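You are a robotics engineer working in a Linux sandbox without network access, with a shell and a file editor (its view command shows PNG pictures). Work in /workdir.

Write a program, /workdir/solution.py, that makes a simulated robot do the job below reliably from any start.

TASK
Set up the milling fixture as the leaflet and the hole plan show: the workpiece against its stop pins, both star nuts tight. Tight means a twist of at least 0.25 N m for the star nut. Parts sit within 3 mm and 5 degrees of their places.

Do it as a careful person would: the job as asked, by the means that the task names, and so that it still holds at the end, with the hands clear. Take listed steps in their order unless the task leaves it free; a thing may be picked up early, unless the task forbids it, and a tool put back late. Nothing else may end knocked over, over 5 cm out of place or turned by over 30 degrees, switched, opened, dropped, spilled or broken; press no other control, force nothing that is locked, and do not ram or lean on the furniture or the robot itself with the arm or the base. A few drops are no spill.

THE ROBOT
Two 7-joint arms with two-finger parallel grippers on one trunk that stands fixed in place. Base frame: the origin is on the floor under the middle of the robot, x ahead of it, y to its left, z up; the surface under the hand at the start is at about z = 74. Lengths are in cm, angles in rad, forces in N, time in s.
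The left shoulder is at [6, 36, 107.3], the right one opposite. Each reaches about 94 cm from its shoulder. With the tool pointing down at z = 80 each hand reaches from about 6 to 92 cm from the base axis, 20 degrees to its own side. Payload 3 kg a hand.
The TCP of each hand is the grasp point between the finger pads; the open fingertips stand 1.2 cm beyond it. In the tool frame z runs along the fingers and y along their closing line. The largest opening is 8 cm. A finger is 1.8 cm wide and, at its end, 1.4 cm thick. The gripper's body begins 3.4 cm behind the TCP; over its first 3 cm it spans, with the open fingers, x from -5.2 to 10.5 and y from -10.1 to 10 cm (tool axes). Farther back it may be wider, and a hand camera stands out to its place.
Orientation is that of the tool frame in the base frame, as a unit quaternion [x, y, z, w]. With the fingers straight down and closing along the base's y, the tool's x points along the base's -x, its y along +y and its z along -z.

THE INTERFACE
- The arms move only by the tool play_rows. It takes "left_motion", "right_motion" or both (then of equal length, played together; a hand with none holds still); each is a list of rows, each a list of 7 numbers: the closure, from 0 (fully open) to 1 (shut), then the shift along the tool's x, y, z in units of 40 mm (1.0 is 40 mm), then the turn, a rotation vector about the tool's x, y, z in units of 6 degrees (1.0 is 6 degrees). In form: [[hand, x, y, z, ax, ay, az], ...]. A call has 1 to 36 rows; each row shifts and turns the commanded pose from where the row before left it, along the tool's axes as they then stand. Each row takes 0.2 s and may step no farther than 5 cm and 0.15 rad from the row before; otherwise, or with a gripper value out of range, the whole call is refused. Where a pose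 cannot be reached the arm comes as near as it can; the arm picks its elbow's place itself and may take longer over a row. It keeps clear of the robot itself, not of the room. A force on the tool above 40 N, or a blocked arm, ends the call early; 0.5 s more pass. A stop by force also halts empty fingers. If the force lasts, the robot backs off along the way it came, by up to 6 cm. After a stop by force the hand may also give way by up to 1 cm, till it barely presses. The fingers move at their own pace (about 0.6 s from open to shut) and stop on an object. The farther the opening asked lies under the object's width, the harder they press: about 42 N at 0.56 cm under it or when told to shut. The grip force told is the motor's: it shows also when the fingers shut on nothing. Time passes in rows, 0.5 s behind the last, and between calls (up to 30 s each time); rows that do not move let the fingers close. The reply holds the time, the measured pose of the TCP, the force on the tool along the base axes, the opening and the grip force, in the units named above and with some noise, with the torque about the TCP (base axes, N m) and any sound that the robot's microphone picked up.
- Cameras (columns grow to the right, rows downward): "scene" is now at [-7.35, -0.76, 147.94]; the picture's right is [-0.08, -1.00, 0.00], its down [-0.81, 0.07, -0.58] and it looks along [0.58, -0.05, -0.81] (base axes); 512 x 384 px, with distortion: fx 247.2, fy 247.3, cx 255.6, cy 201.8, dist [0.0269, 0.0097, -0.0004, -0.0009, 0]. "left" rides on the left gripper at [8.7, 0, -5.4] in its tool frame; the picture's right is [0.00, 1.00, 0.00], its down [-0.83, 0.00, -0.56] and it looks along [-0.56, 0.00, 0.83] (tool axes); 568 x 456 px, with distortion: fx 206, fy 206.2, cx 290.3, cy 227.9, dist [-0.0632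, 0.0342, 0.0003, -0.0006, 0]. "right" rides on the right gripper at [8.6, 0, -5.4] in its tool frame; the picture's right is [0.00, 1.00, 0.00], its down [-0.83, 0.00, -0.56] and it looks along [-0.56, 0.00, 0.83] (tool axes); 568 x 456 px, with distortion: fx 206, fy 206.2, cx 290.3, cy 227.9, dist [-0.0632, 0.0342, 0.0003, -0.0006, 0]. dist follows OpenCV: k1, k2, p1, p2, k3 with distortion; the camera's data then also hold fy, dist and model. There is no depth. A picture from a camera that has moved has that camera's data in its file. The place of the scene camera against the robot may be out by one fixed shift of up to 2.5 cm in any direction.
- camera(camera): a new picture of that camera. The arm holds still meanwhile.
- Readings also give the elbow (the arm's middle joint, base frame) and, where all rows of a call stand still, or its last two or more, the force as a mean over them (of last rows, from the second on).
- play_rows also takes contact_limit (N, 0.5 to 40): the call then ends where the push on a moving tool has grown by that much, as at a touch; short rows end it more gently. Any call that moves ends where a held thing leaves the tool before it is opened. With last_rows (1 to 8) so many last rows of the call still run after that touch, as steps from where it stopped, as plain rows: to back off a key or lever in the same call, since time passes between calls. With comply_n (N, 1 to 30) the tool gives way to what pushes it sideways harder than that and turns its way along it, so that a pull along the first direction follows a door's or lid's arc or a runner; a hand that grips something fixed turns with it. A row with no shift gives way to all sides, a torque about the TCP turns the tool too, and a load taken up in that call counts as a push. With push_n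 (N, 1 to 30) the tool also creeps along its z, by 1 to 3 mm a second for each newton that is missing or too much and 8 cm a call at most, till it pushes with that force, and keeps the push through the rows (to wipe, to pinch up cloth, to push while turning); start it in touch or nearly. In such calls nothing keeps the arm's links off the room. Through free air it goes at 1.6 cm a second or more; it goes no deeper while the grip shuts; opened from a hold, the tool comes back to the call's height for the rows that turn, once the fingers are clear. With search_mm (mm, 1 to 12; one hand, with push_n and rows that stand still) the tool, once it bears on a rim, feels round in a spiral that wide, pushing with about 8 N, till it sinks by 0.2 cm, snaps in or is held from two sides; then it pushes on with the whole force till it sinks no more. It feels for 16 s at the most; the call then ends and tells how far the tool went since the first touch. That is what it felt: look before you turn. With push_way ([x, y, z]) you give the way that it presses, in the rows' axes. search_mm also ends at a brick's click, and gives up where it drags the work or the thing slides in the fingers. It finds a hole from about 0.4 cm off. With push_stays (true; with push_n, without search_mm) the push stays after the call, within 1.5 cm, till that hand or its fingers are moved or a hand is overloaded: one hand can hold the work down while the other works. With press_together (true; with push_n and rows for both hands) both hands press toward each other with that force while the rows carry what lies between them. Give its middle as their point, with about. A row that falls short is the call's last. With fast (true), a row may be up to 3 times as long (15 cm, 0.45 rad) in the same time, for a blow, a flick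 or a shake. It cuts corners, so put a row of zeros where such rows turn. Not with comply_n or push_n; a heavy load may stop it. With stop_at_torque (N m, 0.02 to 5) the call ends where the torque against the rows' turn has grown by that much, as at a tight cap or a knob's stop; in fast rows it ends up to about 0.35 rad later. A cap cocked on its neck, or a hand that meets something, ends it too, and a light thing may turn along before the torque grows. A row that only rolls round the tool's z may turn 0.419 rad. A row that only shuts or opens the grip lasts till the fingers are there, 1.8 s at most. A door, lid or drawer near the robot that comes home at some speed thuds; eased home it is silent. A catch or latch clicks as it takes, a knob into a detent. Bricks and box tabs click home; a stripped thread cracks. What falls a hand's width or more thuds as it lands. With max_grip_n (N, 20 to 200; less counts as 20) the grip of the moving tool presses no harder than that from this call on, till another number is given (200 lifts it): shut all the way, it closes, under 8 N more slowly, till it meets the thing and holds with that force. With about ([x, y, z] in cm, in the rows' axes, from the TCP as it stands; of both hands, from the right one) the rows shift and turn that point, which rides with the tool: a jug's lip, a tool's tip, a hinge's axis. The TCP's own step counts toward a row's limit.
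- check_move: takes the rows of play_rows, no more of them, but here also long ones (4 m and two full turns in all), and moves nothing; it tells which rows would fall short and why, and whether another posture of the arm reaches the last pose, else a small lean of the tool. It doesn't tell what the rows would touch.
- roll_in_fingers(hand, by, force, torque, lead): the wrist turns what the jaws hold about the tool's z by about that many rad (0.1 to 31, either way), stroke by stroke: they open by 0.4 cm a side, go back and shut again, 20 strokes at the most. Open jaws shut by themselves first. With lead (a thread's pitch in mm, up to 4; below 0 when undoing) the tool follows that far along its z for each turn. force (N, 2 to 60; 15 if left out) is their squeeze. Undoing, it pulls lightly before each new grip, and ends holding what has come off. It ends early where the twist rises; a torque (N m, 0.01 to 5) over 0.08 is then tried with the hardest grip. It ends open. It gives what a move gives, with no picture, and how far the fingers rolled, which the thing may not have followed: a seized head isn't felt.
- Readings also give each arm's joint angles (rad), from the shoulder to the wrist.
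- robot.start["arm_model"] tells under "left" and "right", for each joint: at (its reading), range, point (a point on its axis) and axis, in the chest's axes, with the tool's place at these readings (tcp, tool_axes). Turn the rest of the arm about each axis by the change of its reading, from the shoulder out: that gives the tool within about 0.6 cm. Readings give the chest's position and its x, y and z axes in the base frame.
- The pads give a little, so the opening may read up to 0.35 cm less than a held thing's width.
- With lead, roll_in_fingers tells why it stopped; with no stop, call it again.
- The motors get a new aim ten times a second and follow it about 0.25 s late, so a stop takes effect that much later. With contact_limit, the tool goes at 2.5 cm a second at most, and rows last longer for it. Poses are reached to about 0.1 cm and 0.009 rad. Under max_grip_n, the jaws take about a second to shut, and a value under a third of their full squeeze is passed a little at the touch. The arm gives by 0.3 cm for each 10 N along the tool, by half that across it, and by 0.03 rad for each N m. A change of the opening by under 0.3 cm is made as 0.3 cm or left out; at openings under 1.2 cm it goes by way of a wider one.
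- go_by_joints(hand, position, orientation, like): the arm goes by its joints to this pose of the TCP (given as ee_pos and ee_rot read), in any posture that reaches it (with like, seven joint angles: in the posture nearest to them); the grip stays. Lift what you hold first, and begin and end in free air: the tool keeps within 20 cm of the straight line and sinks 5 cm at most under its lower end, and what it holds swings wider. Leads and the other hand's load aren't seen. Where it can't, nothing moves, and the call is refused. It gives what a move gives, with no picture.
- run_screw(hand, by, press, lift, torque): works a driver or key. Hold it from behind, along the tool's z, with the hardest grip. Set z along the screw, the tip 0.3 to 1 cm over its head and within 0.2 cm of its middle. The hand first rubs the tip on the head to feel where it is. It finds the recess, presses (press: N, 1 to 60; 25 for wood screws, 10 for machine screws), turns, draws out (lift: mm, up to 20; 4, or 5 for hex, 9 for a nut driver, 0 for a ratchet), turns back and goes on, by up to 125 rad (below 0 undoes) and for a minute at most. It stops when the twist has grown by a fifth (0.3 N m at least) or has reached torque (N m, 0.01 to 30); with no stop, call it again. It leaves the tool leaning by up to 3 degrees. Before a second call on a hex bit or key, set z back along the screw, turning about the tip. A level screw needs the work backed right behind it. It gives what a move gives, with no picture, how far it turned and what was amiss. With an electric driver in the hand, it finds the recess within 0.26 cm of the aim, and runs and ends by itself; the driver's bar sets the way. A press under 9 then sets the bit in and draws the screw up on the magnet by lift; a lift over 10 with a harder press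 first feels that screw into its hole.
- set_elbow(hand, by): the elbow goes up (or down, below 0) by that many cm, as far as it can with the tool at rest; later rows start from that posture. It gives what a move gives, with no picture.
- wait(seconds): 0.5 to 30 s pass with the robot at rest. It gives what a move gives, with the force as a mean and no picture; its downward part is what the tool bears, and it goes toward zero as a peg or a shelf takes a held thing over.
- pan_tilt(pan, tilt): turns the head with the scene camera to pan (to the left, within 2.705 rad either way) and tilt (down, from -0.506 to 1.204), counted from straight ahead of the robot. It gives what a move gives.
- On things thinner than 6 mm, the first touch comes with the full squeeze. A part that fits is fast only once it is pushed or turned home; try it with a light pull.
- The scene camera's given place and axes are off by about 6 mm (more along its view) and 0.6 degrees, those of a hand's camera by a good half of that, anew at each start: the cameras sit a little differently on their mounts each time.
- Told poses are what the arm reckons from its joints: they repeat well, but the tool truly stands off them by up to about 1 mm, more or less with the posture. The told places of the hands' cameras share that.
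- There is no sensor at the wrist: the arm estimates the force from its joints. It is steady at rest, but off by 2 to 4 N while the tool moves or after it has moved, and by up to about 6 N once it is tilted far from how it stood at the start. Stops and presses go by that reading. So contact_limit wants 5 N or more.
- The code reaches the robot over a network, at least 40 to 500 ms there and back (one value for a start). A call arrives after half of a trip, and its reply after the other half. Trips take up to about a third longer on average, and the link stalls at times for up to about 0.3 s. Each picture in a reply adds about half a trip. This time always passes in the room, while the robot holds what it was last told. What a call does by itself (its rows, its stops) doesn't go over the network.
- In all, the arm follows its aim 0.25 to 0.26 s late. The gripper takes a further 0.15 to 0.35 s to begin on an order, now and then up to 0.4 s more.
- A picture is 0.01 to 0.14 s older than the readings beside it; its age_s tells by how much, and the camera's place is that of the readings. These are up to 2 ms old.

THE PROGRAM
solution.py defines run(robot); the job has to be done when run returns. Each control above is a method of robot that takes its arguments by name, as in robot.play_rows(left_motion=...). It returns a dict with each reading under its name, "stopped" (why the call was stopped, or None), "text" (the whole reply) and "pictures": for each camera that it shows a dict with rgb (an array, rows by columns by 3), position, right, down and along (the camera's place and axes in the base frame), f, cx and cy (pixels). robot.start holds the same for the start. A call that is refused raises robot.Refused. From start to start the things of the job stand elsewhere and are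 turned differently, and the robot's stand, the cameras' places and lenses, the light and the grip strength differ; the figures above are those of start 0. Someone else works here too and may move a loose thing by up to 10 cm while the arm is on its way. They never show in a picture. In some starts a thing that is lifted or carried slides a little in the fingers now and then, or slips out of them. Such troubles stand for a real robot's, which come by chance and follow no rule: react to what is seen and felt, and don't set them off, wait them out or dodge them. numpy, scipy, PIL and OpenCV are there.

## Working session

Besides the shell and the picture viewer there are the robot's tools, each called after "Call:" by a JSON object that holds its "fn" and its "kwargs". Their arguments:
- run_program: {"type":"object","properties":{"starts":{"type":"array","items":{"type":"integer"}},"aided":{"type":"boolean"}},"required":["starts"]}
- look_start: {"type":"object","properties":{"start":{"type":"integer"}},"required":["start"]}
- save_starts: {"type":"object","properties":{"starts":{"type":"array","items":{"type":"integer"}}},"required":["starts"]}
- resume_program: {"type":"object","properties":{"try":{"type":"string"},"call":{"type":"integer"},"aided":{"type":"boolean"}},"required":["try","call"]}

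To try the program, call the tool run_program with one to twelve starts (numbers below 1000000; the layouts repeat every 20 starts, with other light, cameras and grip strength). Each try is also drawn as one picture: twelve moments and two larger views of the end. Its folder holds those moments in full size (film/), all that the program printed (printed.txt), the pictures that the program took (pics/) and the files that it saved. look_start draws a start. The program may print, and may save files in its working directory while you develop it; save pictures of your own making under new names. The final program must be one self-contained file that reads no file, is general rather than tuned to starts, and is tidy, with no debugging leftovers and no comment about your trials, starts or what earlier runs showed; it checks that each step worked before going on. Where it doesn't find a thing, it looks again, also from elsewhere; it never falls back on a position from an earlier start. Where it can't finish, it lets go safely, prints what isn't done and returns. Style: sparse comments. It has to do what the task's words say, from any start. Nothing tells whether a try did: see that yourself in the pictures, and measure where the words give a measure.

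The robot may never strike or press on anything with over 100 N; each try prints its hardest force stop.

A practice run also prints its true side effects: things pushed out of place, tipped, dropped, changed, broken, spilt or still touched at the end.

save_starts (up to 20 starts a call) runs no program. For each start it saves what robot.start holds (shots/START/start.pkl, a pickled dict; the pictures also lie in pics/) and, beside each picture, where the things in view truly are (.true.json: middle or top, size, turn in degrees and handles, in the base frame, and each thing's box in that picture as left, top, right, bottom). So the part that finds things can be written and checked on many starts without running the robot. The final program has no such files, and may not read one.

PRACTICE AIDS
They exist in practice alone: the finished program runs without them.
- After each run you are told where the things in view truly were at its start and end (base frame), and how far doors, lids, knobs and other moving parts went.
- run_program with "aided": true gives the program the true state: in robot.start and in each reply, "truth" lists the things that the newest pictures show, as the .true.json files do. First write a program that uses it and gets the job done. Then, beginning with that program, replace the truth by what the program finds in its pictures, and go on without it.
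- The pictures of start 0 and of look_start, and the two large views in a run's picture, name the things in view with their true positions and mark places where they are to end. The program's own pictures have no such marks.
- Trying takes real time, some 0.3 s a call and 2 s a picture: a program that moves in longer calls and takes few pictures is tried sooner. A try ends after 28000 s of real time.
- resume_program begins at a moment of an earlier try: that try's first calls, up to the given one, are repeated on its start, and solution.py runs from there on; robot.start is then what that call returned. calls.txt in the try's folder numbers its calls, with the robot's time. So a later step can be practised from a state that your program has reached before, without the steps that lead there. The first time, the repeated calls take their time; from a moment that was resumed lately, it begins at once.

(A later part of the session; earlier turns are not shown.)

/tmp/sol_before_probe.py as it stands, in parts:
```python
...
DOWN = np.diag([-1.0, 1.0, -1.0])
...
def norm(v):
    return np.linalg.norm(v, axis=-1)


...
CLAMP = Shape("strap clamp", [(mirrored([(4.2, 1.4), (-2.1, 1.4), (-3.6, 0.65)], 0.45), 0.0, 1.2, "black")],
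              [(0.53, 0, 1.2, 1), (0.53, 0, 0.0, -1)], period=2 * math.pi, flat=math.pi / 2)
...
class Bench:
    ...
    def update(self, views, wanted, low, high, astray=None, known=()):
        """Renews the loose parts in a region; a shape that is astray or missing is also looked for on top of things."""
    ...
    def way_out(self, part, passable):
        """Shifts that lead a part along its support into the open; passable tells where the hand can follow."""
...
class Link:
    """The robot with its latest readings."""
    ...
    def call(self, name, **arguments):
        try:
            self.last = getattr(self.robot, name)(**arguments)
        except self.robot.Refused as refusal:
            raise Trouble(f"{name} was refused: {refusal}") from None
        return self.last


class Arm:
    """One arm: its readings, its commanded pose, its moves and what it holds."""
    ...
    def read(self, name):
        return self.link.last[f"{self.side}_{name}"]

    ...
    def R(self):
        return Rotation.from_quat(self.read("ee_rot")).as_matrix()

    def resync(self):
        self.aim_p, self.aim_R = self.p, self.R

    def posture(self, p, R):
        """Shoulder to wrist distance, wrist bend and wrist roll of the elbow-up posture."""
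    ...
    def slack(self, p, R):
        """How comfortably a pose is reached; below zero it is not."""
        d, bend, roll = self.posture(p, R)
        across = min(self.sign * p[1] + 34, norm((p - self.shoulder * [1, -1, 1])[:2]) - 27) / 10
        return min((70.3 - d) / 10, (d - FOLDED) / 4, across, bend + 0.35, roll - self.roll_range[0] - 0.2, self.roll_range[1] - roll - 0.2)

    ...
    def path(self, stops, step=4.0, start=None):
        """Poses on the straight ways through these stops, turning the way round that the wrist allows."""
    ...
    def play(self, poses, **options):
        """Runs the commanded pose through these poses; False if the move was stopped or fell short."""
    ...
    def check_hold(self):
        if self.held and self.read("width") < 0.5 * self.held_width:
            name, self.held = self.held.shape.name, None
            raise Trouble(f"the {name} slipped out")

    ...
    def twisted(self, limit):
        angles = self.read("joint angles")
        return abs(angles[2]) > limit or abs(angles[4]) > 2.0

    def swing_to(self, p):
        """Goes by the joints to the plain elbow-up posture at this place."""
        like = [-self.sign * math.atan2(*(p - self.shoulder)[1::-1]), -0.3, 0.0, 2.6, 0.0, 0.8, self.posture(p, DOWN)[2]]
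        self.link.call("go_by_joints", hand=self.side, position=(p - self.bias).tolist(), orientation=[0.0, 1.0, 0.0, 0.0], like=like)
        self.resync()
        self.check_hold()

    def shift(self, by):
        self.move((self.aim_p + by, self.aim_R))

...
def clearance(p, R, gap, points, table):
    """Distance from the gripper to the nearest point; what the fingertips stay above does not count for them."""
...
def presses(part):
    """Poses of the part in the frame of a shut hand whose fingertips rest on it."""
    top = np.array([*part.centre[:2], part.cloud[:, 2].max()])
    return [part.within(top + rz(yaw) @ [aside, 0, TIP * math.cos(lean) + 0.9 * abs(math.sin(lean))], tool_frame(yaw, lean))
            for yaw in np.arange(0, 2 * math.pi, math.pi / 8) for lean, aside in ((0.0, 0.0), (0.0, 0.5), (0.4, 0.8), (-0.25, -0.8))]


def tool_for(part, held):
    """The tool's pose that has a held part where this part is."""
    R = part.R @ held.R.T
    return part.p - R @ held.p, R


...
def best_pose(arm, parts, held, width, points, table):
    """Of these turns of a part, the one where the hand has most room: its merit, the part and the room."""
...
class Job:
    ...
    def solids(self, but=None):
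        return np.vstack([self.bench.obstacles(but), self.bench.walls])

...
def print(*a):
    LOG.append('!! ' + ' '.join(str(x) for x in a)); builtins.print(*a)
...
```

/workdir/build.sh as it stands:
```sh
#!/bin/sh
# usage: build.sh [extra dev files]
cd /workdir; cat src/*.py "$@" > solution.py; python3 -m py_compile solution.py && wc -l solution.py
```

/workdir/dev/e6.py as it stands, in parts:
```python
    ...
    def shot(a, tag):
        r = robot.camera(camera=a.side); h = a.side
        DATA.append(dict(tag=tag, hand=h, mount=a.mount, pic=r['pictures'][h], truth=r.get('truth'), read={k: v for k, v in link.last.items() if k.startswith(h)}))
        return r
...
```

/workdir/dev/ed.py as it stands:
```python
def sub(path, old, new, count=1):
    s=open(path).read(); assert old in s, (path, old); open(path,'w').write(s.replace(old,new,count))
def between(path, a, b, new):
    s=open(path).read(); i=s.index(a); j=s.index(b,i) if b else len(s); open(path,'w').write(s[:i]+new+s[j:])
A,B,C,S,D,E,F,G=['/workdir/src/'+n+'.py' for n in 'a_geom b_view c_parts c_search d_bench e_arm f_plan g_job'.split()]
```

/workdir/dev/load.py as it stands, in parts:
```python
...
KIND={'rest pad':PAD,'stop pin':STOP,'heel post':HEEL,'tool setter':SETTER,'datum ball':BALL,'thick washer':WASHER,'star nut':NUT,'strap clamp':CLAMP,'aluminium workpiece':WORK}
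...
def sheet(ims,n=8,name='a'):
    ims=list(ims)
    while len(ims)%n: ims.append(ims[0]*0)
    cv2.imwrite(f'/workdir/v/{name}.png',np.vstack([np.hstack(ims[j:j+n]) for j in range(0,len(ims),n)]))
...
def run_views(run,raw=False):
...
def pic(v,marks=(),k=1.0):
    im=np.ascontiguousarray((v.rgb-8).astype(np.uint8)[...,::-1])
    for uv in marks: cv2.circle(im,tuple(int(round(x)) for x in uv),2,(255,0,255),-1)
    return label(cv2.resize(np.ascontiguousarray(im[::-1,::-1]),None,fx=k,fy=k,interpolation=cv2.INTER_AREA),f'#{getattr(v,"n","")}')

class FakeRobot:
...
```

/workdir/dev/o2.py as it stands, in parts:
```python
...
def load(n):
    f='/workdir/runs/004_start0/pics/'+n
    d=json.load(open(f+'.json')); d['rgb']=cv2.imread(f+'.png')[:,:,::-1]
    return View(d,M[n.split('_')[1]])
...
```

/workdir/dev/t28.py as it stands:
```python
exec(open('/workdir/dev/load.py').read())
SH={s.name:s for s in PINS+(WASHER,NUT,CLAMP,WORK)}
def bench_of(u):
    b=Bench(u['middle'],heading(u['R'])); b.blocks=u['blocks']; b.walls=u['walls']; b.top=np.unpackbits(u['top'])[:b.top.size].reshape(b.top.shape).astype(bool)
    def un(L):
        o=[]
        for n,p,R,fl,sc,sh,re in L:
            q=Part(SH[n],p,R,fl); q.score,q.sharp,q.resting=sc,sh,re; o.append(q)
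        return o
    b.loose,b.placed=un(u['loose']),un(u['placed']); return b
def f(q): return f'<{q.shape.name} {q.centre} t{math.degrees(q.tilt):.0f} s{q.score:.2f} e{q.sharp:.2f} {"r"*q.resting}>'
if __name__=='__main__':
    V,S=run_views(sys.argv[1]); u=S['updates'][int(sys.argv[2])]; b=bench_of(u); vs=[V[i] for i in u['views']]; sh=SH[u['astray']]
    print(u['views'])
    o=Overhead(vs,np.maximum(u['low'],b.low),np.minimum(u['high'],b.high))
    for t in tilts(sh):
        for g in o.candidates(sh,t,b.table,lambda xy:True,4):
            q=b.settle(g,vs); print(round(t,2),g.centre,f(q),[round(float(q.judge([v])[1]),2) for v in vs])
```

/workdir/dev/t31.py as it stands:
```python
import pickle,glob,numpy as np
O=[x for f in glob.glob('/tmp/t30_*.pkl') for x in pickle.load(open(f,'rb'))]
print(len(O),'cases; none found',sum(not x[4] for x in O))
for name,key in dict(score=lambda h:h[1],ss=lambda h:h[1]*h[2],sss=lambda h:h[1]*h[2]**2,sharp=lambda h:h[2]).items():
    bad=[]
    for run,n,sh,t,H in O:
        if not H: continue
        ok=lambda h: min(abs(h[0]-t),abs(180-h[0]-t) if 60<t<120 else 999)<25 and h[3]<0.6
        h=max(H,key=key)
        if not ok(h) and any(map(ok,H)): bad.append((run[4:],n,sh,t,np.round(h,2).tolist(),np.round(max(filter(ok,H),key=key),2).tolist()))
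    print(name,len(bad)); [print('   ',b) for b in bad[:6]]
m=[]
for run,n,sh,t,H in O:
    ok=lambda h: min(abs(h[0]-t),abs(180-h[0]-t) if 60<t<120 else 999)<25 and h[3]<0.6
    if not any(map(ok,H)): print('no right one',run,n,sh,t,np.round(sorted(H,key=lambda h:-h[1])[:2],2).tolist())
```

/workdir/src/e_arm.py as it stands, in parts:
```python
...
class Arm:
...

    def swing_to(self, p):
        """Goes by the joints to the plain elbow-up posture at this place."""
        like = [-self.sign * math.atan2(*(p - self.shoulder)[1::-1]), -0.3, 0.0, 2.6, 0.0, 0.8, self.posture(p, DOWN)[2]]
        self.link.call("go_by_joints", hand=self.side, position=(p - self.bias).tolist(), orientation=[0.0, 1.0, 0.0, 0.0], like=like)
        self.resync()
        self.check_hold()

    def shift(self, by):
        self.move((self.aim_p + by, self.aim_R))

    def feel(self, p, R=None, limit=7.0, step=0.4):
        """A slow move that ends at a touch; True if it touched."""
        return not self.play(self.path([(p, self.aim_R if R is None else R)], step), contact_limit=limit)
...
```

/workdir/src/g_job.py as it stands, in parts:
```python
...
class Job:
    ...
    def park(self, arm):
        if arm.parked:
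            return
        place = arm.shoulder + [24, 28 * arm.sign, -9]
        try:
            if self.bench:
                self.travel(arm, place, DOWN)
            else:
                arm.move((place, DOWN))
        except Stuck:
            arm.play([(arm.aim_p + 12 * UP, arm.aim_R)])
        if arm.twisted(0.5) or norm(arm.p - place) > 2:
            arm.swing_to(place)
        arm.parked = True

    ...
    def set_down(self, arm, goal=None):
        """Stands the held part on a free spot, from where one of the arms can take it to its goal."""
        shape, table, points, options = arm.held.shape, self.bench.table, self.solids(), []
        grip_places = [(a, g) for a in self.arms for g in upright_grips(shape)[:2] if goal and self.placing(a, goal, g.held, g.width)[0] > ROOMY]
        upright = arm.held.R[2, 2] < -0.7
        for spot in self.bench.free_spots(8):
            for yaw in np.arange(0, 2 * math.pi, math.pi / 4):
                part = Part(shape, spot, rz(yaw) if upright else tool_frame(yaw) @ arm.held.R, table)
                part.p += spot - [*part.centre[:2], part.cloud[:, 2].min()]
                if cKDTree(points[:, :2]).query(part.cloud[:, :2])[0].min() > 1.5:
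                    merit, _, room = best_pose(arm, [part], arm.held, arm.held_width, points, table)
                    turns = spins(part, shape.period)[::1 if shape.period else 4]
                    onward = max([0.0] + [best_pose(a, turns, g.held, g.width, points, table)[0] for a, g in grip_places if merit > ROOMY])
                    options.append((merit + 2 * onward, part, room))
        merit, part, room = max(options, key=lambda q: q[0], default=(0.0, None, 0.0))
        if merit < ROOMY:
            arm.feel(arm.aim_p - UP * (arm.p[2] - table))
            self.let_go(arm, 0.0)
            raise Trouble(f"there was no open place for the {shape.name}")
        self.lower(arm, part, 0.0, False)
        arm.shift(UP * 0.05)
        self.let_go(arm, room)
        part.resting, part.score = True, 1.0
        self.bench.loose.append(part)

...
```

```bash
cd /workdir && python3 - <<'EOF'
exec(open('dev/ed.py').read())
between(E, '    def swing_to(self, p):', '    def shift(self, by):', '''    def swing_to(self, p):
        """Goes by the joints to the plain elbow-up posture at this place; False if there is no way."""
        like = [-self.sign * math.atan2(*(p - self.shoulder)[1::-1]), -0.3, 0.0, 2.6, 0.0, 0.8, self.posture(p, DOWN)[2]]
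        try:
            self.link.call("go_by_joints", hand=self.side, position=(p - self.bias).tolist(), orientation=[0.0, 1.0, 0.0, 0.0], like=like)
        except Trouble:
            return False
        self.resync()
        self.check_hold()
        return True

''')
sub(G, '''        if arm.twisted(0.5) or norm(arm.p - place) > 2:
            arm.swing_to(place)
''', '''        if (arm.twisted(0.5) or norm(arm.p - place) > 2) and not arm.swing_to(place):
            farther = place + [21, -6 * arm.sign, 4]
            arm.play(arm.path([(farther, DOWN)]))
            arm.swing_to(farther)
            arm.play(arm.path([(place, DOWN)]))
''')
sub(G, "part.resting, part.score = True, 1.0", "part.resting, part.sharp, part.score = True, 1.0, 1.0")
EOF
python3 - <<'EOF'
import pickle,glob,numpy as np
for f in sorted(glob.glob('/workdir/runs/0[12][90]_*/shots.pkl')):
    S=pickle.load(open(f,'rb'))
    if not S['updates']: continue
    u=S['updates'][0]; w=u['walls']
    print(f.split('/')[-2], np.round(S['middle'][:2]), 'wall min x', np.round(w[:,0].min()) if len(w) else None, 'at |y|>45', np.round(w[np.abs(w[:,1])>45][:,0].min(initial=999)))
EOF
python3 dev/t31.py; cat dev/load.py
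```

```text
128 cases; none found 1
score 3
    ('start75', 6, 'stop pin', 90, [180.0, 0.41, 0.45, 1.08], [86.05, 0.4, 0.51, 0.44])
    ('start81', 1, 'rest pad', 73, [0.0, 0.76, 0.77, 1.66], [75.1, 0.74, 0.76, 0.17])
    ('start129', 1, 'heel post', 90, [91.99, 0.67, 0.69, 1.5], [90.0, 0.56, 0.75, 0.11])
ss 2
    ('start81', 1, 'rest pad', 73, [0.0, 0.76, 0.77, 1.66], [75.1, 0.74, 0.76, 0.17])
    ('start129', 1, 'heel post', 90, [91.99, 0.67, 0.69, 1.5], [90.0, 0.56, 0.75, 0.11])
sss 2
    ('start81', 1, 'rest pad', 73, [0.0, 0.76, 0.77, 1.66], [75.1, 0.74, 0.76, 0.17])
    ('start129', 1, 'heel post', 90, [91.99, 0.67, 0.69, 1.5], [90.0, 0.56, 0.75, 0.11])
sharp 1
    ('start81', 1, 'rest pad', 73, [0.0, 0.76, 0.77, 1.66], [75.1, 0.74, 0.76, 0.17])
no right one 018_start75 3 stop pin 90 [[176.22, 0.32, 0.38, 0.86], [90.0, 0.3, 0.4, 0.86]]
no right one 018_start79 3 star nut 0 []
no right one 018_start85 6 stop pin 90 [[90.0, 0.53, 0.55, 1.49], [90.0, 0.34, 0.47, 0.61]]
no right one 018_start91 8 rest pad 0 [[180.0, 0.69, 0.7, 1.61], [76.37, 0.47, 0.49, 1.2]]
no right one 018_start91 9 rest pad 0 [[180.0, 0.67, 0.68, 1.61], [74.52, 0.46, 0.48, 1.28]]
no right one 018_start91 10 rest pad 0 [[180.0, 0.67, 0.68, 1.61], [70.16, 0.47, 0.49, 1.02]]
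no right one 018_start91 11 rest pad 0 [[180.0, 0.64, 0.65, 1.61], [72.51, 0.49, 0.51, 1.22]]
no right one 018_start91 12 rest pad 0 [[180.0, 0.67, 0.68, 1.61], [76.71, 0.47, 0.49, 1.21]]
import pickle,sys,os,glob,time
src=''.join(open(f).read() for f in sorted(glob.glob('/workdir/src/*.py')))
exec(compile(src,'src','exec'))
np.set_printoptions(precision=2,suppress=True,linewidth=200)
def mk(d,mount,wood=None):
    v=View(d['pic'],mount); h=d['hand']; r=d['read']
    v.tool=(np.array(r[h+'_ee_pos'],float),Rotation.from_quat(r[h+'_ee_rot']).as_matrix()); v.width=r[h+'_width']
    v.mask_hand(*v.tool,v.width)
    if wood is not None: v.wood=wood
    v.tag=d['tag']; v.hand=h; v.truth=d.get('truth')
    return v
def survey(path):
    D=pickle.load(open(path,'rb')); out=[]; cache=path+'.cal'
    C=pickle.load(open(cache,'rb')) if os.path.exists(cache) else {}
    for h in ('right','left'):
        ds=[d for d in D if d['hand']==h and d['tag'] in('cal','survey')]
        if h not in C:
            V=[mk(d,np.zeros(6)) for d in ds]
            m,c,y=calibrate(V[:8],76.2); C[h]=(m,c,y,wood_tone(V,74))
        m,c,y,w=C[h]
        out+=[mk(d,m,w) for d in ds]
    pickle.dump(C,open(cache,'wb'))
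    T={}
    for d in D:
        for t in d.get('truth') or []: T[tuple(t['centre'])]=t
    return out,C,list(T.values())
KIND={'rest pad':PAD,'stop pin':STOP,'heel post':HEEL,'tool setter':SETTER,'datum ball':BALL,'thick washer':WASHER,'star nut':NUT,'strap clamp':CLAMP,'aluminium workpiece':WORK}
def true_part(t):
    sh=KIND[t['name']]; R=rz(math.radians(t['yaw'])); c=np.array(t['centre'],float)
    p=np.array([c[0],c[1],t['foot_top_z'][0]])
    if sh is CLAMP: p=p+R@[-0.3,0,0]
    return Part(sh,p,R)
def crop(v,parts,half=None,size=200):
    c=v.project(parts[0].centre); half=half or (parts[0].shape.radius+1.6)*206/norm(parts[0].centre-v.p)
    k=size/2/half; M=np.array([[k,0,size/2-k*c[0]],[0,k,size/2-k*c[1]]])
    im=cv2.warpAffine((v.rgb-8).astype(np.uint8)[...,::-1],M,(size,size),flags=cv2.INTER_CUBIC)
    for q in parts:
        for uv in q.edges(v)[1]: cv2.circle(im,tuple(((uv*k+M[:,2])*16).astype(int)),14,(255,0,255),-1,cv2.LINE_AA,4)
    return np.ascontiguousarray(im[::-1,::-1])
def sheet(ims,n=8,name='a'):
    ims=list(ims)
    while len(ims)%n: ims.append(ims[0]*0)
    cv2.imwrite(f'/workdir/v/{name}.png',np.vstack([np.hstack(ims[j:j+n]) for j in range(0,len(ims),n)]))
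def label(im,t): cv2.putText(im,t,(2,12),0,0.42,(0,255,255)); return im
import json
from PIL import Image
def run_views(run,raw=False):
    S=pickle.load(open(f'/workdir/runs/{run}/shots.pkl','rb')); V=[]
    fs=[f for f in sorted(glob.glob(f'/workdir/runs/{run}/pics/*.json'),key=lambda f:int(os.path.basename(f).split('_')[0])) if not os.path.basename(f).startswith('000') and 'scene' not in f]
    J=[(f,json.load(open(f))) for f in fs]; k=0
    class L(list):
        def __getitem__(s,i):
            if isinstance(i,slice): return [s[j] for j in range(*i.indices(len(s)))]
            x=list.__getitem__(s,i)
            if isinstance(x,tuple): x=make(*x); s[i]=x
            return x
    def make(n,s,f,j):
        last=[q for q in S['shots'] if q['side']==s['side']][-1]
        if not np.any(s['mount']): s=dict(s,mount=last['mount'],wood=last['wood'],bias=last['bias'],p=s['p']+last['bias'])
        pic=dict(j); pic['rgb']=np.array(Image.open(f[:-5]+'.png').convert('RGB')); pic['position']=np.array(j['position'])+s['bias']
        v=View(pic,s['mount']); v.wood=s['wood']; v.mask_hand(s['p'],s['R'],s['width']); v.n=n; v.side=s['side']; v.tool=(s['p'],s['R']); v.width=s['width']; v.file=f; v.shot=s
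        return v
    out=L()
    for n,s in enumerate(S['shots']):
        while norm(np.array(J[k][1]['position'])+s['bias']-s['told'])>0.03 or s['side'] not in J[k][0]: k+=1
        out.append((n,s,*J[k])); k+=1
    return out,S
def pic(v,marks=(),k=1.0):
    im=np.ascontiguousarray((v.rgb-8).astype(np.uint8)[...,::-1])
    for uv in marks: cv2.circle(im,tuple(int(round(x)) for x in uv),2,(255,0,255),-1)
    return label(cv2.resize(np.ascontiguousarray(im[::-1,::-1]),None,fx=k,fy=k,interpolation=cv2.INTER_AREA),f'#{getattr(v,"n","")}')

class FakeRobot:
    class Refused(Exception): pass
    def __init__(s,n=0): s.start=pickle.load(open(f'/workdir/shots/{n}/start.pkl','rb'))Traceback (most recent call last):
  File "<stdin>", line 4, in <module>
KeyError: 'updates'
```

```bash
cd /workdir && python3 - <<'EOF'
import pickle,glob,numpy as np
for f in sorted(glob.glob('/workdir/runs/019_*/shots.pkl')+glob.glob('/workdir/runs/020_*/shots.pkl')):
    S=pickle.load(open(f,'rb'))
    u=S['updates'][0]; w=u['walls']
    print(f.split('/')[-2], np.round(S['middle'][:2]), 'wall min x', np.round(w[:,0].min()) if len(w) else None, 'at |y|>45', np.round(w[np.abs(w[:,1])>45][:,0].min(initial=999)), end=' | ')
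EOF
echo; python3 dev/t28.py 018_start91 9; grep -n "update" runs/018_start91/log.txt | sed -n 8,13p | cut -c1-200; cat dev/sv.py; cat dev/truth.py
```

```text
019_start100 [50. -0.] wall min x 66.0 at |y|>45 71.0 | 019_start101 [ 45. -15.] wall min x 58.0 at |y|>45 66.0 | 019_start102 [55. -0.] wall min x 74.0 at |y|>45 74.0 | 019_start103 [55.  0.] wall min x 73.0 at |y|>45 73.0 | 019_start104 [46. -5.] wall min x 59.0 at |y|>45 63.0 | 019_start105 [50.  0.] wall min x 67.0 at |y|>45 74.0 | 019_start106 [ 66. -10.] wall min x 80.0 at |y|>45 80.0 | 019_start107 [ 55. -15.] wall min x 73.0 at |y|>45 74.0 | 019_start108 [46.  0.] wall min x 51.0 at |y|>45 51.0 | 019_start109 [ 55. -10.] wall min x 72.0 at |y|>45 80.0 | 019_start110 [ 45. -15.] wall min x 60.0 at |y|>45 60.0 | 019_start111 [ 50. -15.] wall min x 62.0 at |y|>45 71.0 | 020_start112 [55. -0.] wall min x 71.0 at |y|>45 75.0 | 020_start113 [51.  5.] wall min x 66.0 at |y|>45 71.0 | 020_start114 [ 71. -15.] wall min x 82.0 at |y|>45 88.0 | 020_start115 [56. -0.] wall min x 61.0 at |y|>45 61.0 | 020_start116 [ 55. -10.] wall min x 71.0 at |y|>45 72.0 | 020_start117 [56.  0.] wall min x 71.0 at |y|>45 74.0 | 020_start118 [60. -5.] wall min x 78.0 at |y|>45 84.0 | 020_start119 [ 45. -15.] wall min x 59.0 at |y|>45 68.0 | 020_start123 [55. -0.] wall min x 73.0 at |y|>45 73.0 | 020_start127 [ 55. -15.] wall min x 73.0 at |y|>45 74.0 | 020_start129 [ 55. -10.] wall min x 62.0 at |y|>45 62.0 | 020_start134 [ 70. -15.] wall min x 82.0 at |y|>45 88.0 | 
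[110, 111, 112, 113]
0.0 [ 50.03 -21.57  76.16] <rest pad [ 50.07 -21.51  76.87] t0 s0.83 e0.84 r> [0.81, 0.72, 0.68, 0.78]
0.0 [ 47.28 -15.32  76.16] <rest pad [ 47.24 -15.39  76.87] t0 s0.83 e0.84 r> [0.74, 0.75, 0.78, 0.73]
0.0 [50.53 -9.32 76.16] <rest pad [50.45 -9.44 76.86] t0 s0.85 e0.86 r> [0.75, 0.77, 0.78, 0.77]
0.0 [ 60.03 -37.82  76.16] <rest pad [ 59.93 -37.69  76.16] t0 s0.22 e0.22 r> [0.19, 0.24, 0.17, 0.0]
1.57 [ 61.28 -37.82  74.94] <rest pad [ 61.22 -37.84  74.94] t90 s0.30 e0.32 r> [0.29, 0.28, 0.21, 0.0]
1.57 [50.53 -8.32 74.94] <rest pad [50.41 -8.75 75.65] t90 s0.34 e0.39 r> [0.24, 0.32, 0.13, 0.36]
1.57 [ 60.03 -36.07  74.94] <rest pad [ 60.05 -36.05  74.95] t90 s0.27 e0.29 r> [0.29, 0.14, 0.27, 0.0]
1.57 [50.53 -8.07 74.94] <rest pad [50.39 -8.63 75.65] t90 s0.33 e0.41 r> [0.21, 0.32, 0.13, 0.4]
1.57 [ 60.78 -36.82  74.94] <rest pad [ 60.71 -36.65  74.94] t90 s0.28 e0.30 r> [0.24, 0.2, 0.3, 0.0]
1.57 [ 60.53 -36.57  74.94] <rest pad [ 60.93 -36.53  74.94] t90 s0.34 e0.36 r> [0.3, 0.31, 0.26, 0.0]
1.57 [ 47.03 -14.57  74.94] <rest pad [ 47.02 -14.95  75.65] t90 s0.35 e0.37 r> [0.31, 0.27, 0.2, 0.27]
1.57 [ 46.78 -14.82  74.94] <rest pad [ 46.86 -14.92  75.65] t90 s0.28 e0.34 r> [0.21, 0.17, 0.21, 0.27]
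1.57 [ 50.03 -21.57  74.94] <rest pad [ 50.01 -21.56  75.25] t83 s0.26 e0.27 > [0.35, 0.14, 0.16, 0.21]
1.57 [ 50.28 -21.57  74.94] <rest pad [ 50.32 -21.62  75.64] t90 s0.25 e0.27 r> [0.28, 0.14, 0.13, 0.21]
1.57 [ 50.03 -21.57  74.94] <rest pad [ 49.92 -21.6   75.65] t90 s0.22 e0.27 r> [0.14, 0.17, 0.18, 0.17]
1.57 [ 46.78 -15.07  74.94] <rest pad [ 46.83 -14.98  75.65] t90 s0.29 e0.32 r> [0.26, 0.14, 0.24, 0.23]
3.14 [ 47.03 -15.07  74.66] <rest pad [ 47.17 -15.26  75.29] t172 s0.34 e0.35 > [0.35, 0.28, 0.25, 0.34]
3.14 [ 50.03 -21.57  74.66] <rest pad [ 49.99 -21.51  75.68] t174 s0.47 e0.48 > [0.4, 0.42, 0.37, 0.47]
3.14 [50.53 -8.82 74.66] <rest pad [50.41 -9.38 75.37] t172 s0.35 e0.37 > [0.29, 0.32, 0.26, 0.38]
3.14 [ 60.28 -36.32  74.66] <rest pad [ 60.32 -36.3   74.67] t180 s0.31 e0.32 r> [0.31, 0.25, 0.3, 0.0]
1.29 [ 47.03 -14.82  75.09] <rest pad [ 47.14 -15.18  75.86] t72 s0.36 e0.37 r> [0.34, 0.27, 0.19, 0.31]
1.29 [50.28 -8.07 75.09] <rest pad [50.62 -8.45 75.88] t71 s0.29 e0.35 r> [0.13, 0.2, 0.3, 0.27]
1.29 [50.28 -8.32 75.09] <rest pad [50.42 -8.72 75.65] t90 s0.34 e0.40 r> [0.25, 0.29, 0.14, 0.38]
1.29 [ 50.03 -21.57  75.09] <rest pad [ 49.95 -21.45  76.01] t67 s0.39 e0.42 r> [0.26, 0.38, 0.15, 0.45]
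1.29 [50.28 -8.32 75.09] <rest pad [50.37 -8.81 75.84] t72 s0.33 e0.35 r> [0.21, 0.3, 0.1, 0.42]
1.29 [ 60.53 -36.07  75.09] <rest pad [ 60.47 -36.03  74.94] t90 s0.29 e0.32 r> [0.3, 0.27, 0.21, 0.0]
1.29 [ 50.03 -21.57  75.09] <rest pad [ 50.05 -21.58  76.06] t65 s0.37 e0.38 r> [0.42, 0.38, 0.11, 0.27]
1.29 [50.53 -8.57 75.09] <rest pad [50.48 -8.88 75.98] t68 s0.39 e0.43 r> [0.26, 0.33, 0.21, 0.43]
1.29 [ 60.53 -36.57  75.09] <rest pad [ 60.68 -36.59  74.94] t90 s0.28 e0.29 r> [0.26, 0.23, 0.24, 0.0]
1.29 [ 46.78 -14.82  75.09] <rest pad [ 46.89 -14.92  75.28] t75 s0.26 e0.27 > [0.29, 0.14, 0.17, 0.26]
1.29 [ 47.03 -14.82  75.09] <rest pad [ 47.18 -15.2   76.15] t71 s0.41 e0.43 > [0.37, 0.34, 0.24, 0.44]
1.29 [ 60.53 -36.57  75.09] <rest pad [ 60.35 -36.34  75.56] t58 s0.23 e0.26 r> [0.22, 0.17, 0.19, 0.0]
245: 620.6   update (#86 #87 #88 #89) (rest pad) 
294: 764.7   update (#104 #105 #106 #107) (rest pad) 
317: 806.6   update (#110 #111 #112 #113) (rest pad) 
340: 846.9   update (#116 #117 #118 #119) (rest pad) 
363: 888.3   update (#122 #123 #124 #125) (rest pad) 
384: 938.3   update (#126 #127 #128 #129) (rest pad) 
# sv.py RUN:n,n,n:x,y,z[:half_cm] ... : crops of shots round a point
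import sys
exec(open('/workdir/dev/load.py').read())
ims=[];C={}
for a in sys.argv[1:]:
    f=a.split(':'); run=f[0] if '_' in f[0] else None
    if f[0] not in C: C[f[0]]=run_views(f[0])[0]
    P=np.array(eval(f[2]),float); h=float(f[3]) if len(f)>3 else 4
    for n in eval(f[1]+','):
        v=C[f[0]][n]; c=v.project(P); half=h*206/norm(P-v.p); size=220
        k=size/2/half; M=np.array([[k,0,size/2-k*c[0]],[0,k,size/2-k*c[1]]])
        im=cv2.warpAffine(np.clip(v.rgb-8,0,255).astype(np.uint8)[...,::-1],M,(size,size),flags=cv2.INTER_CUBIC)
        ims.append(label(np.ascontiguousarray(im[::-1,::-1]),f'{f[0][-2:]}#{n}'))
sheet(ims,min(len(ims),6))
import pickle,sys,numpy as np
d=pickle.load(open(f'runs/{sys.argv[1]}/shots.pkl','rb'))
pat=sys.argv[2].split(',')
last={}
for i,s in enumerate(d['shots']):
    t=s['truth']
    if not t: continue
    for n in pat:
        v=sorted((tuple(q['centre']),q.get('yaw'),q.get('tilt')) for q in t if n in q['name'] and 'centre' in q)
        new=[x for x in v if x not in last.get(n,[])]
        if new: print(i,round(s['time']),n,new); last[n]=last.get(n,[])+new
```

```bash
cd /workdir && python3 dev/truth.py 018_start91 "rest pad" | tail -8 | cut -c1-250; sed -n 294,345p runs/018_start91/log.txt | grep -v '^          <[^r]' | cut -c1-200 | head -30
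```

```text
95 674 rest pad [((42.5, -0.7, 92.8), -180.0, 90)]
96 693 rest pad [((42.6, -0.7, 92.9), -180.0, 90)]
97 698 rest pad [((44.4, 36.2, 79.4), 123.0, 0)]
98 710 rest pad [((44.4, 36.2, 75.3), 122.0, 0)]
100 717 rest pad [((44.4, 36.2, 75.4), 122.0, 1)]
101 723 rest pad [((50.6, -20.9, 83.3), -88.0, 1)]
102 727 rest pad [((50.5, -21.5, 77.9), -88.0, 1)]
103 742 rest pad [((50.0, -21.6, 76.0), -81.0, 0)]
 764.7   update (#104 #105 #106 #107) (rest pad) 
          <rest pad [50.08 -21.49 78.96] t180 h180 s0.69 e0.70r> 
 764.7   at_goal False <rest pad [50.08 -21.49 78.96] t180 h180 s0.69 e0.70r> [-0.45 -0.57 -0.01]
 764.7 > pick right <rest pad [50.08 -21.49 78.96] t180 h180 s0.69 e0.70r> grip([0.00 0.00 -0.05] c0.00 u1) <rest pad [50.08 -21.49 78.96] t180 h-79 s0.00 e0.00> 0.28
 781.9   track (#108) <rest pad [50.03 -21.55 78.96] t180 h179 s0.24 e0.42r>
 787.5   track (#108 #109) <rest pad [50.02 -21.54 78.96] t180 h179 s0.33 e0.44r>
!! the fingers missed the rest pad; trying again
 789.2   at_goal False <rest pad [50.08 -21.49 78.96] t180 h180 s0.69 e0.70r> [-0.45 -0.57 -0.01]
 790.5 > hunt [50.03 -21.57 78.97] rest pad
 806.6   update (#110 #111 #112 #113) (rest pad) 
          <rest pad [50.07 -21.51 78.96] t180 h179 s0.67 e0.68r> 
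 806.6   at_goal False <rest pad [50.07 -21.51 78.96] t180 h179 s0.67 e0.68r> [-0.46 -0.59 -0.01]
 806.6 > pick right <rest pad [50.07 -21.51 78.96] t180 h179 s0.67 e0.68r> grip([0.00 0.00 -0.05] c0.00 u1) <rest pad [50.07 -21.51 78.96] t180 h-72 s0.00 e0.00> 0.26
 821.9   track (#114) <rest pad [50.06 -21.57 78.96] t180 h179 s0.51 e0.53r>
 827.6   track (#114 #115) <rest pad [50.02 -21.54 78.95] t180 h179 s0.54 e0.56r>
!! the fingers missed the rest pad; trying again
 829.2   at_goal False <rest pad [50.07 -21.51 78.96] t180 h179 s0.67 e0.68r> [-0.46 -0.59 -0.01]
 830.5 > hunt [50.11 -21.58 78.99] rest pad
 846.9   update (#116 #117 #118 #119) (rest pad) 
```

```bash
cd /workdir && python3 - <<'EOF'
exec(open('dev/ed.py').read())
sub(G, "farther = place + [21, -6 * arm.sign, 4]", "farther = place + [17, 0, 4]")
EOF
cat > dev/t33.py <<'EOF'
# replay the first survey of runs, compare with truth
exec(open('/workdir/dev/t28.py').read().split("if __name__")[0])
for run in sys.argv[1:]:
    V,S=run_views(run); u=S['updates'][0]; b=bench_of(u); vs=[V[i] for i in u['views']]
    T={}
    for v in vs:
        for t in v.shot['truth'] or []:
            if t['name'] in KIND: T[(t['name'],)+tuple(np.round(np.array(t['centre'])/1.5))]=t
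    t0=time.process_time()
    b.update(vs,{SH[k]:n for k,n in u['wanted'].items()},u['low'],u['high'])
    bad=[f(q) for q in b.loose if q.tilt>0.1 or min([norm(q.p+q.R[:,2]*q.shape.height/2-t['centre']) for t in T.values() if KIND[t['name']] is q.shape]+[9])>0.6]
    print(run,len(b.loose),len(T),'cpu',round(time.process_time()-t0),'min score',round(min(q.score for q in b.loose),2),bad,flush=True)
    del V
EOF
nproc; free -g | head -2; ls runs | grep -E '^0(19|20)_' | xargs -n 6 -P 2 python3 dev/t33.py
```

```text
2
               total        used        free      shared  buff/cache   available
Mem:               3           0           3           0           0           3
019_start100 17 16 cpu 26 min score 0.58 ['<star nut [ 55.33 -30.8   75.57] t0 s0.64 e0.85 r>']
019_start106 17 17 cpu 30 min score 0.29 []
019_start101 17 16 cpu 28 min score 0.49 ['<star nut [ 57.9  -63.12  75.61] t0 s0.53 e0.81 r>', '<stop pin [37.42 15.09 77.35] t8 s0.64 e0.65 >']
019_start107 17 16 cpu 28 min score 0.59 ['<star nut [ 66.39 -48.99  75.55] t0 s0.59 e0.83 r>']
019_start102 17 16 cpu 28 min score 0.54 ['<star nut [ 55.69 -42.15  75.56] t0 s0.61 e0.80 r>']
019_start108 17 16 cpu 28 min score 0.58 ['<star nut [ 44.41 -32.06  75.56] t0 s0.72 e0.88 r>', '<stop pin [53.61 32.78 75.08] t90 s0.60 e0.65 r>']
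019_start103 17 16 cpu 25 min score 0.5 ['<star nut [ 65.36 -33.52  75.61] t0 s0.57 e0.85 r>', '<tool setter [63.99 21.07 75.4 ] t90 s0.54 e0.69 r>']
019_start109 17 17 cpu 25 min score 0.56 ['<heel post [49.95 21.76 77.51] t8 s0.57 e0.77 >']
019_start104 17 16 cpu 25 min score 0.58 ['<star nut [ 44.67 -57.31  75.6 ] t0 s0.63 e0.83 r>']
019_start110 17 16 cpu 25 min score 0.55 ['<star nut [ 46.   -61.01  75.55] t0 s0.71 e0.88 r>']
019_start105 17 17 cpu 26 min score 0.48 []
019_start111 17 17 cpu 26 min score 0.52 []
020_start112 17 16 cpu 25 min score 0.46 ['<star nut [ 54.34 -53.33  75.55] t0 s0.60 e0.83 r>']
020_start118 17 16 cpu 25 min score 0.5 ['<star nut [ 69.26 -59.64  75.53] t0 s0.57 e0.83 r>']
020_start113 17 16 cpu 26 min score 0.49 ['<star nut [ 64.88 -34.64  75.57] t0 s0.56 e0.82 r>']
020_start119 17 16 cpu 26 min score 0.59 ['<star nut [ 42.48 -63.92  75.54] t0 s0.66 e0.85 r>']
020_start114 17 17 cpu 27 min score 0.6 []
020_start123 17 16 cpu 26 min score 0.53 ['<star nut [ 65.45 -33.65  75.55] t0 s0.58 e0.83 r>', '<tool setter [64.05 20.96 75.31] t90 s0.55 e0.70 r>']
020_start115 17 17 cpu 26 min score 0.49 []
020_start127 17 16 cpu 27 min score 0.58 ['<star nut [ 66.4  -48.81  75.6 ] t0 s0.59 e0.83 r>']
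020_start116 17 16 cpu 27 min score 0.57 ['<star nut [ 64.51 -53.2   75.54] t0 s0.67 e0.84 r>']
020_start129 17 17 cpu 32 min score 0.42 ['<heel post [49.97 21.74 77.5 ] t8 s0.43 e0.82 >']
020_start117 17 17 cpu 28 min score 0.58 []
020_start134 17 17 cpu 32 min score 0.35 []
```

```bash
cd /workdir && n=$(grep -n -m1 "> drag" runs/020_start118/log.txt | cut -d: -f1); sed -n "$((n-22)),$((n+60))p" runs/020_start118/log.txt | grep -v '^          <[^s]' | grep -v '<st[ao][rp]' | cut -c1-230; python3 dev/truth.py 020_start118 "strap clamp" | tail -22 | cut -c1-200
```

```text
 381.8   lower <heel post [60.59 -16.96 74.72] t0 h90 s0.00 e0.00> R(y90 l0) q (0.13 0.56 0.19 2.09 -0.22 0.51 -1.08)
 386.1   drift #72 [0.07 0.00 -0.02]
 386.1   at_goal True <heel post [60.39 -16.93 74.70] t0 h-91 s0.73 e0.79> [-0.03 0.06 0.00]
 386.1   at_goal True <heel post [60.39 -16.93 74.70] t0 h-91 s0.73 e0.79> [-0.03 0.06 0.00]
 386.1 > install (strap clamp C2 3.00)
 386.1 > pick right <strap clamp [64.76 -29.82 73.96] t0 h104 s0.77 e0.83r> grip([0.00 0.00 1.45] c0.00 u0) <strap clamp [64.76 -29.82 73.96] t0 h104 s0.00 e0.00> 2.01
 388.4   track (#73) <strap clamp [64.76 -29.79 73.96] t0 h103 s0.79 e0.84r>
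 394.1   track (#73 #74) <strap clamp [64.74 -29.79 73.96] t0 h104 s0.59 e0.79r>
 397.2   shut_on R(y104 l0) 2.75 <strap clamp [0.01 0.00 1.45] t180 h-180 s0.00 e0.00> <strap clamp [-0.01 0.06 1.42] t179 h180 s0.00 e0.64>
 397.2 > lower right <strap clamp [60.42 4.01 79.20] t0 h90 s0.00 e0.00> 3.00 True
 402.2   slide #76 [0.08 0.04 0.06] -0.44 0.72
 402.2   drift #76 [-0.01 0.01 -0.01]
 404.3   slide #77 [0.05 0.06 0.03] -0.35 0.71
 404.3   drift #77 [0.01 0.00 0.01]
 409.8      play_rows right {contact_limit:7.00} (60.48 4.10 81.66) (1.50 -0.90 -1.40) w 2.75 stopped in row 12 (right hand): the force on the tool change
 412.5      play_rows right {push_n:8.00 push_way:(-0.00 0.00 1.00)} (60.48 4.10 81.43) (0.10 -1.30 6.70) w 2.75 
 415.5      play_rows right {push_n:8.00 search_mm:3.50 push_way:(0.00 0.01 1.00)} (60.52 4.14 80.57) (-0.80 -1.80 0.10) w 2.75 stopped in row 2 (right hand): it sank and bears again, or i the right tool went since the first touch
 415.5   lower <strap clamp [60.52 4.13 79.14] t0 h90 s0.00 e0.00> R(y90 l0) q (0.41 0.77 0.25 1.68 -0.26 0.73 -0.79)
 419.3   drift #78 [0.03 0.01 -0.00]
 419.3   at_goal True <strap clamp [60.39 4.05 79.20] t0 h90 s0.67 e0.69> [-0.03 0.04 0.00]
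 419.3   at_goal True <strap clamp [60.39 4.05 79.20] t0 h90 s0.67 e0.69> [-0.03 0.04 0.00]
 419.3 > install (strap clamp C8 3.00)
 419.3 > drag <strap clamp [73.34 -20.37 73.96] t0 h93 s0.65 e0.78r>
 428.1      play_rows right {contact_limit:7.00} (73.85 -20.19 76.36) (0.10 -1.10 1.60) w 0.00 stopped in row 22 (right hand): the force on the tool change
 430.8      play_rows right {contact_limit:18.00} (73.85 -21.66 76.37) (-0.70 -1.00 2.20) w 0.00 stopped in row 5 (right hand): the force on the tool passed 
 432.5 > hunt [73.87 -21.59 80.26] strap clamp
 447.5   update (#79 #80 #81 #82) (strap clamp) 
          <strap clamp [73.42 -21.05 73.99] t0 h93 s0.78 e0.83r> 
 447.5 > drag <strap clamp [73.42 -21.05 73.99] t0 h93 s0.78 e0.83r>
 463.0      play_rows right {contact_limit:7.00} (73.91 -20.84 76.35) (-0.90 -1.60 2.10) w 0.00 stopped in row 23 (right hand): the force on the tool change
 465.9      play_rows right {contact_limit:18.00} (73.95 -22.42 76.35) (-2.20 -1.70 7.50) w 1.02 stopped in row 6 (right hand): the force on the tool passed 
 466.8 > hunt [73.94 -22.37 80.30] strap clamp
 481.3   update (#83 #84 #85 #86) (strap clamp) 
          <strap clamp [73.57 -21.82 73.98] t0 h93 s0.77 e0.81r> 
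 481.3 > drag <strap clamp [73.57 -21.82 73.98] t0 h93 s0.77 e0.81r>
 496.1      play_rows right {contact_limit:7.00} (74.11 -21.66 76.35) (-1.80 -1.00 0.90) w 0.00 stopped in row 23 (right hand): the force on the tool change
 498.7      play_rows right {contact_limit:18.00} (74.13 -22.90 76.38) (-1.30 -0.70 0.80) w 0.00 stopped in row 5 (right hand): the force on the tool passed 
 499.6 > hunt [74.14 -22.92 80.38] strap clamp
 514.2   update (#87 #88 #89 #90) (strap clamp) 
          <strap clamp [73.69 -22.63 73.99] t0 h93 s0.78 e0.83r> 
 514.2 > drag <strap clamp [73.69 -22.63 73.99] t0 h93 s0.78 e0.83r>
 528.9      play_rows right {contact_limit:7.00} (74.16 -22.43 76.34) (0.10 -2.50 0.90) w 0.00 stopped in row 23 (right hand): the force on the tool change
 531.7      play_rows right {contact_limit:18.00} (73.31 -23.35 76.32) (1.00 -1.70 3.00) w 0.00 stopped in row 6 (right hand): the force on the tool changed
 532.8 > hunt [73.24 -23.37 80.16] strap clamp
 562.7   follow_plate [60.42 -4.99 76.20] -1.57
 562.7   update (#91 #92 #93 #94 #95 #96 #97 #98) (strap clamp) 
          <strap clamp [73.58 -22.80 73.99] t0 h93 s0.75 e0.82r> 
 562.7 > drag <strap clamp [73.58 -22.80 73.99] t0 h93 s0.75 e0.82r>
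 577.7      play_rows right {contact_limit:7.00} (72.72 -22.40 76.58) (-1.30 -0.30 -0.40) w 0.00 stopped in row 22 (right hand): the force on the tool change
 583.9 > hunt [68.33 -27.13 80.31] strap clamp
 602.2   update (#99 #100 #101 #102) (strap clamp) 
          <strap clamp [69.48 -27.09 73.99] t0 h94 s0.83 e0.84r> 
 602.2 > pick right <strap clamp [69.48 -27.09 73.99] t0 h94 s0.83 e0.84r> grip([0.00 0.00 1.45] c0.00 u0) <strap clamp [69.48 -27.09 73.99] t0 h94 s0.00 e0.00> 2.04
0 8 strap clamp [((64.8, -29.5, 74.6), 104.0, 0), ((73.4, -20.0, 74.6), 93.0, 0)]
75 397 strap clamp [((64.6, -29.5, 74.6), 104.0, 0)]
76 402 strap clamp [((60.4, 4.2, 85.3), 90.0, 0)]
77 404 strap clamp [((60.4, 4.2, 83.3), 90.0, 0)]
78 419 strap clamp [((60.5, 4.3, 79.8), 90.0, 0)]
79 438 strap clamp [((73.5, -20.7, 74.6), 93.0, 0)]
83 472 strap clamp [((73.6, -21.5, 74.6), 93.0, 0)]
87 505 strap clamp [((73.8, -22.3, 74.6), 93.0, 0)]
91 538 strap clamp [((73.6, -22.4, 74.6), 93.0, 0)]
99 592 strap clamp [((69.5, -26.7, 74.6), 94.0, 0)]
105 621 strap clamp [((69.4, -26.7, 74.6), 93.0, 0)]
106 628 strap clamp [((60.3, -14.3, 85.3), -90.0, 0)]
107 630 strap clamp [((60.4, -14.4, 83.3), -90.0, 0)]
108 644 strap clamp [((60.4, 4.3, 79.8), 90.0, 0), ((60.5, -14.3, 79.8), -90.0, 0)]
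132 1128 strap clamp [((60.6, -14.3, 79.8), -91.0, 0)]
```

```bash
cd /workdir && python3 - <<'EOF'
exec(open('/workdir/dev/t28.py').read().split("if __name__")[0])
V,S=run_views('020_start118')
sheet([pic(V[i],k=0.9) for i in (79,80,81,82)],2)
u=S['updates'][1]; b=bench_of(u); print(u['views'])
w=b.walls; print(w[(w[:,2]<74.5)&(np.abs(w[:,1]+20)<16)][:,:2].T)
print(w[(np.abs(w[:,2]-84.2)<0.4)&(np.abs(w[:,1]+20)<16)][:,:2].T)
job=Job(FakeRobot()); job.bench=b
part=[q for q in b.loose if q.shape is CLAMP][0]
points=job.solids(part); options=[]
for arm in job.arms:
    options += [(best_pose(arm, [part], held, -0.7, points, b.table)[0], arm, held) for held in presses(part)]
merit, arm, held = max(options, key=lambda q: q[0]); p,R=tool_for(part,held); print(merit,arm.side,p,R)
way = b.way_out(part, lambda s: min(clearance(p + s, R, 0.0, points, b.table), arm.slack(p + s, R)) > 0.1); print(np.array(way))
print([round(clearance(p+s,R,0.0,points,b.table),2) for s in way])
EOF
cat runs/020_start118/printed.txt | head; grep -h "passed 40\|passed" runs/020_start118/log.txt | cut -c1-100
```

```text
[79, 80, 81, 82]
[[ 82.17  82.17  81.92  81.92  81.67  81.67  81.42  81.42  81.42  81.17  81.17  80.92  80.92  80.67  80.67  80.42  80.42  80.42  80.17  80.17  79.92  79.92  79.67  79.67  79.42  79.42  79.42  79.17
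   79.17  78.92  78.92  78.67  78.67  78.67  81.42  86.42  91.42]
 [-35.75 -35.   -34.25 -33.5  -32.75 -32.   -31.25 -30.5  -29.75 -29.   -28.25 -27.5  -26.75 -26.   -25.25 -24.5  -23.75 -23.   -22.25 -21.5  -20.75 -20.   -19.25 -18.5  -17.75 -17.   -16.25 -15.5
  -14.75 -14.   -13.25 -12.5  -11.75 -11.   -10.25  -9.5   -8.75]]
[[ 87.67  87.67  87.42  87.42  87.17  87.17  86.92  86.92  86.92  86.67  86.67  86.42  86.42  86.17  86.17  85.92  85.92  85.92  85.67  85.67  85.42  85.42  85.17  85.17  84.92  84.92  84.92  84.67
   84.67  84.42  84.42  84.17  84.17  84.17  86.92  91.92  96.92]
 [-35.75 -35.   -34.25 -33.5  -32.75 -32.   -31.25 -30.5  -29.75 -29.   -28.25 -27.5  -26.75 -26.   -25.25 -24.5  -23.75 -23.   -22.25 -21.5  -20.75 -20.   -19.25 -18.5  -17.75 -17.   -16.25 -15.5
  -14.75 -14.   -13.25 -12.5  -11.75 -11.   -10.25  -9.5   -8.75]]
1.0370894786850129 right [ 73.84 -20.37  76.36] [[-1. -0.  0.]
 [ 0.  1.  0.]
 [ 0. -0. -1.]]
[[ 0.  -1.5  0. ]
 [ 0.  -3.   0. ]
 [-1.5 -4.5  0. ]
 [-3.  -6.   0. ]
 [-4.5 -7.5  0. ]]
[np.float64(2.96), np.float64(2.96), np.float64(2.96), np.float64(2.96), np.float64(2.96)]
 430.8      play_rows right {contact_limit:18.00} (73.85 -21.66 76.37) (-0.70 -1.00 2.20) w 0.00 sto
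 465.9      play_rows right {contact_limit:18.00} (73.95 -22.42 76.35) (-2.20 -1.70 7.50) w 1.02 sto
 498.7      play_rows right {contact_limit:18.00} (74.13 -22.90 76.38) (-1.30 -0.70 0.80) w 0.00 sto
```

View /workdir/v/a.png

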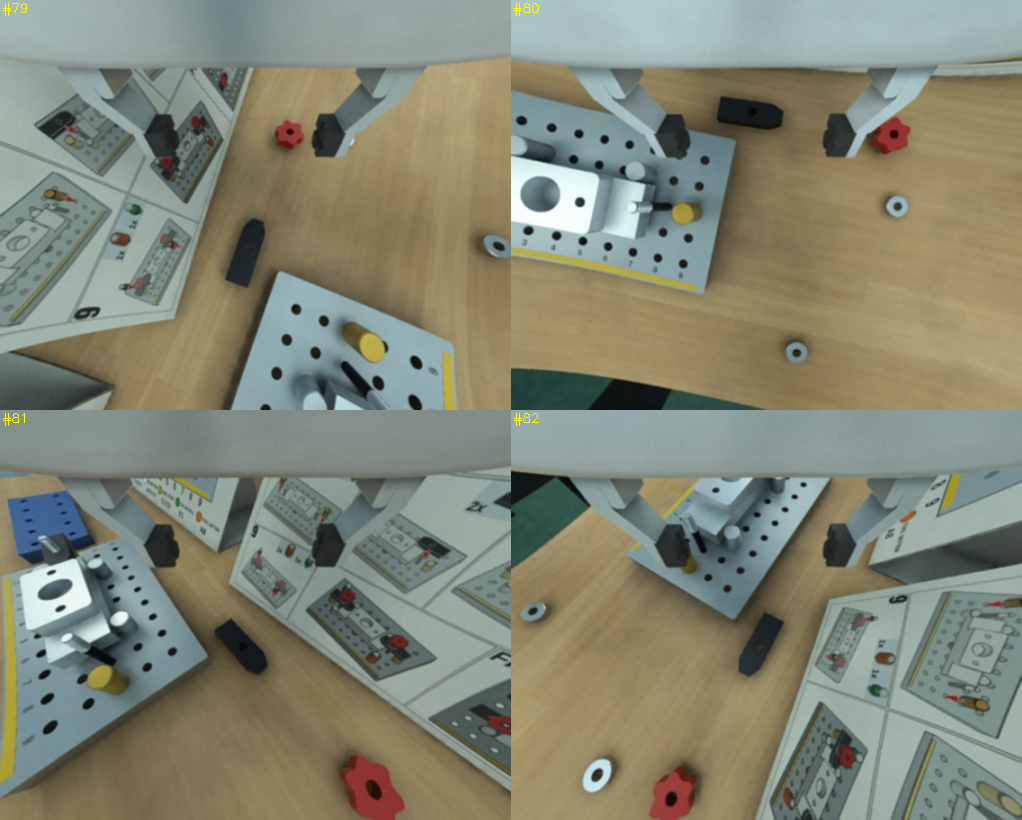

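```bash
cd /workdir && grep -n -E " 4(19|2[0-9]|3[0-2])\.[0-9] s" runs/020_start118/calls.txt; cat > dev/probe.py <<'EOF'


def run(robot):
    link = Link(robot); arm = Arm(link, "right"); arm.closure = 1.0
    show = lambda n: print(n, arm.p, arm.read("wrist_force"), arm.read("torque"), arm.read("width"), arm.read("grip_force"), link.last["stopped"])
    show("start")
    for i in range(7):
        arm.play([(arm.aim_p + [0, -0.4, 0], arm.aim_R)], contact_limit=18.0); show(i)
        if link.last["stopped"]: print(link.last["text"][-600:]); break
EOF
./build.sh dev/probe.py
```

```text
260:260 419.3 s play_rows
261:261 419.5 s camera
262:262 422.9 s play_rows
263:263 428.1 s play_rows
264:264 429.0 s play_rows
265:265 430.8 s play_rows
266:266 432.5 s play_rows
1618 solution.py
```

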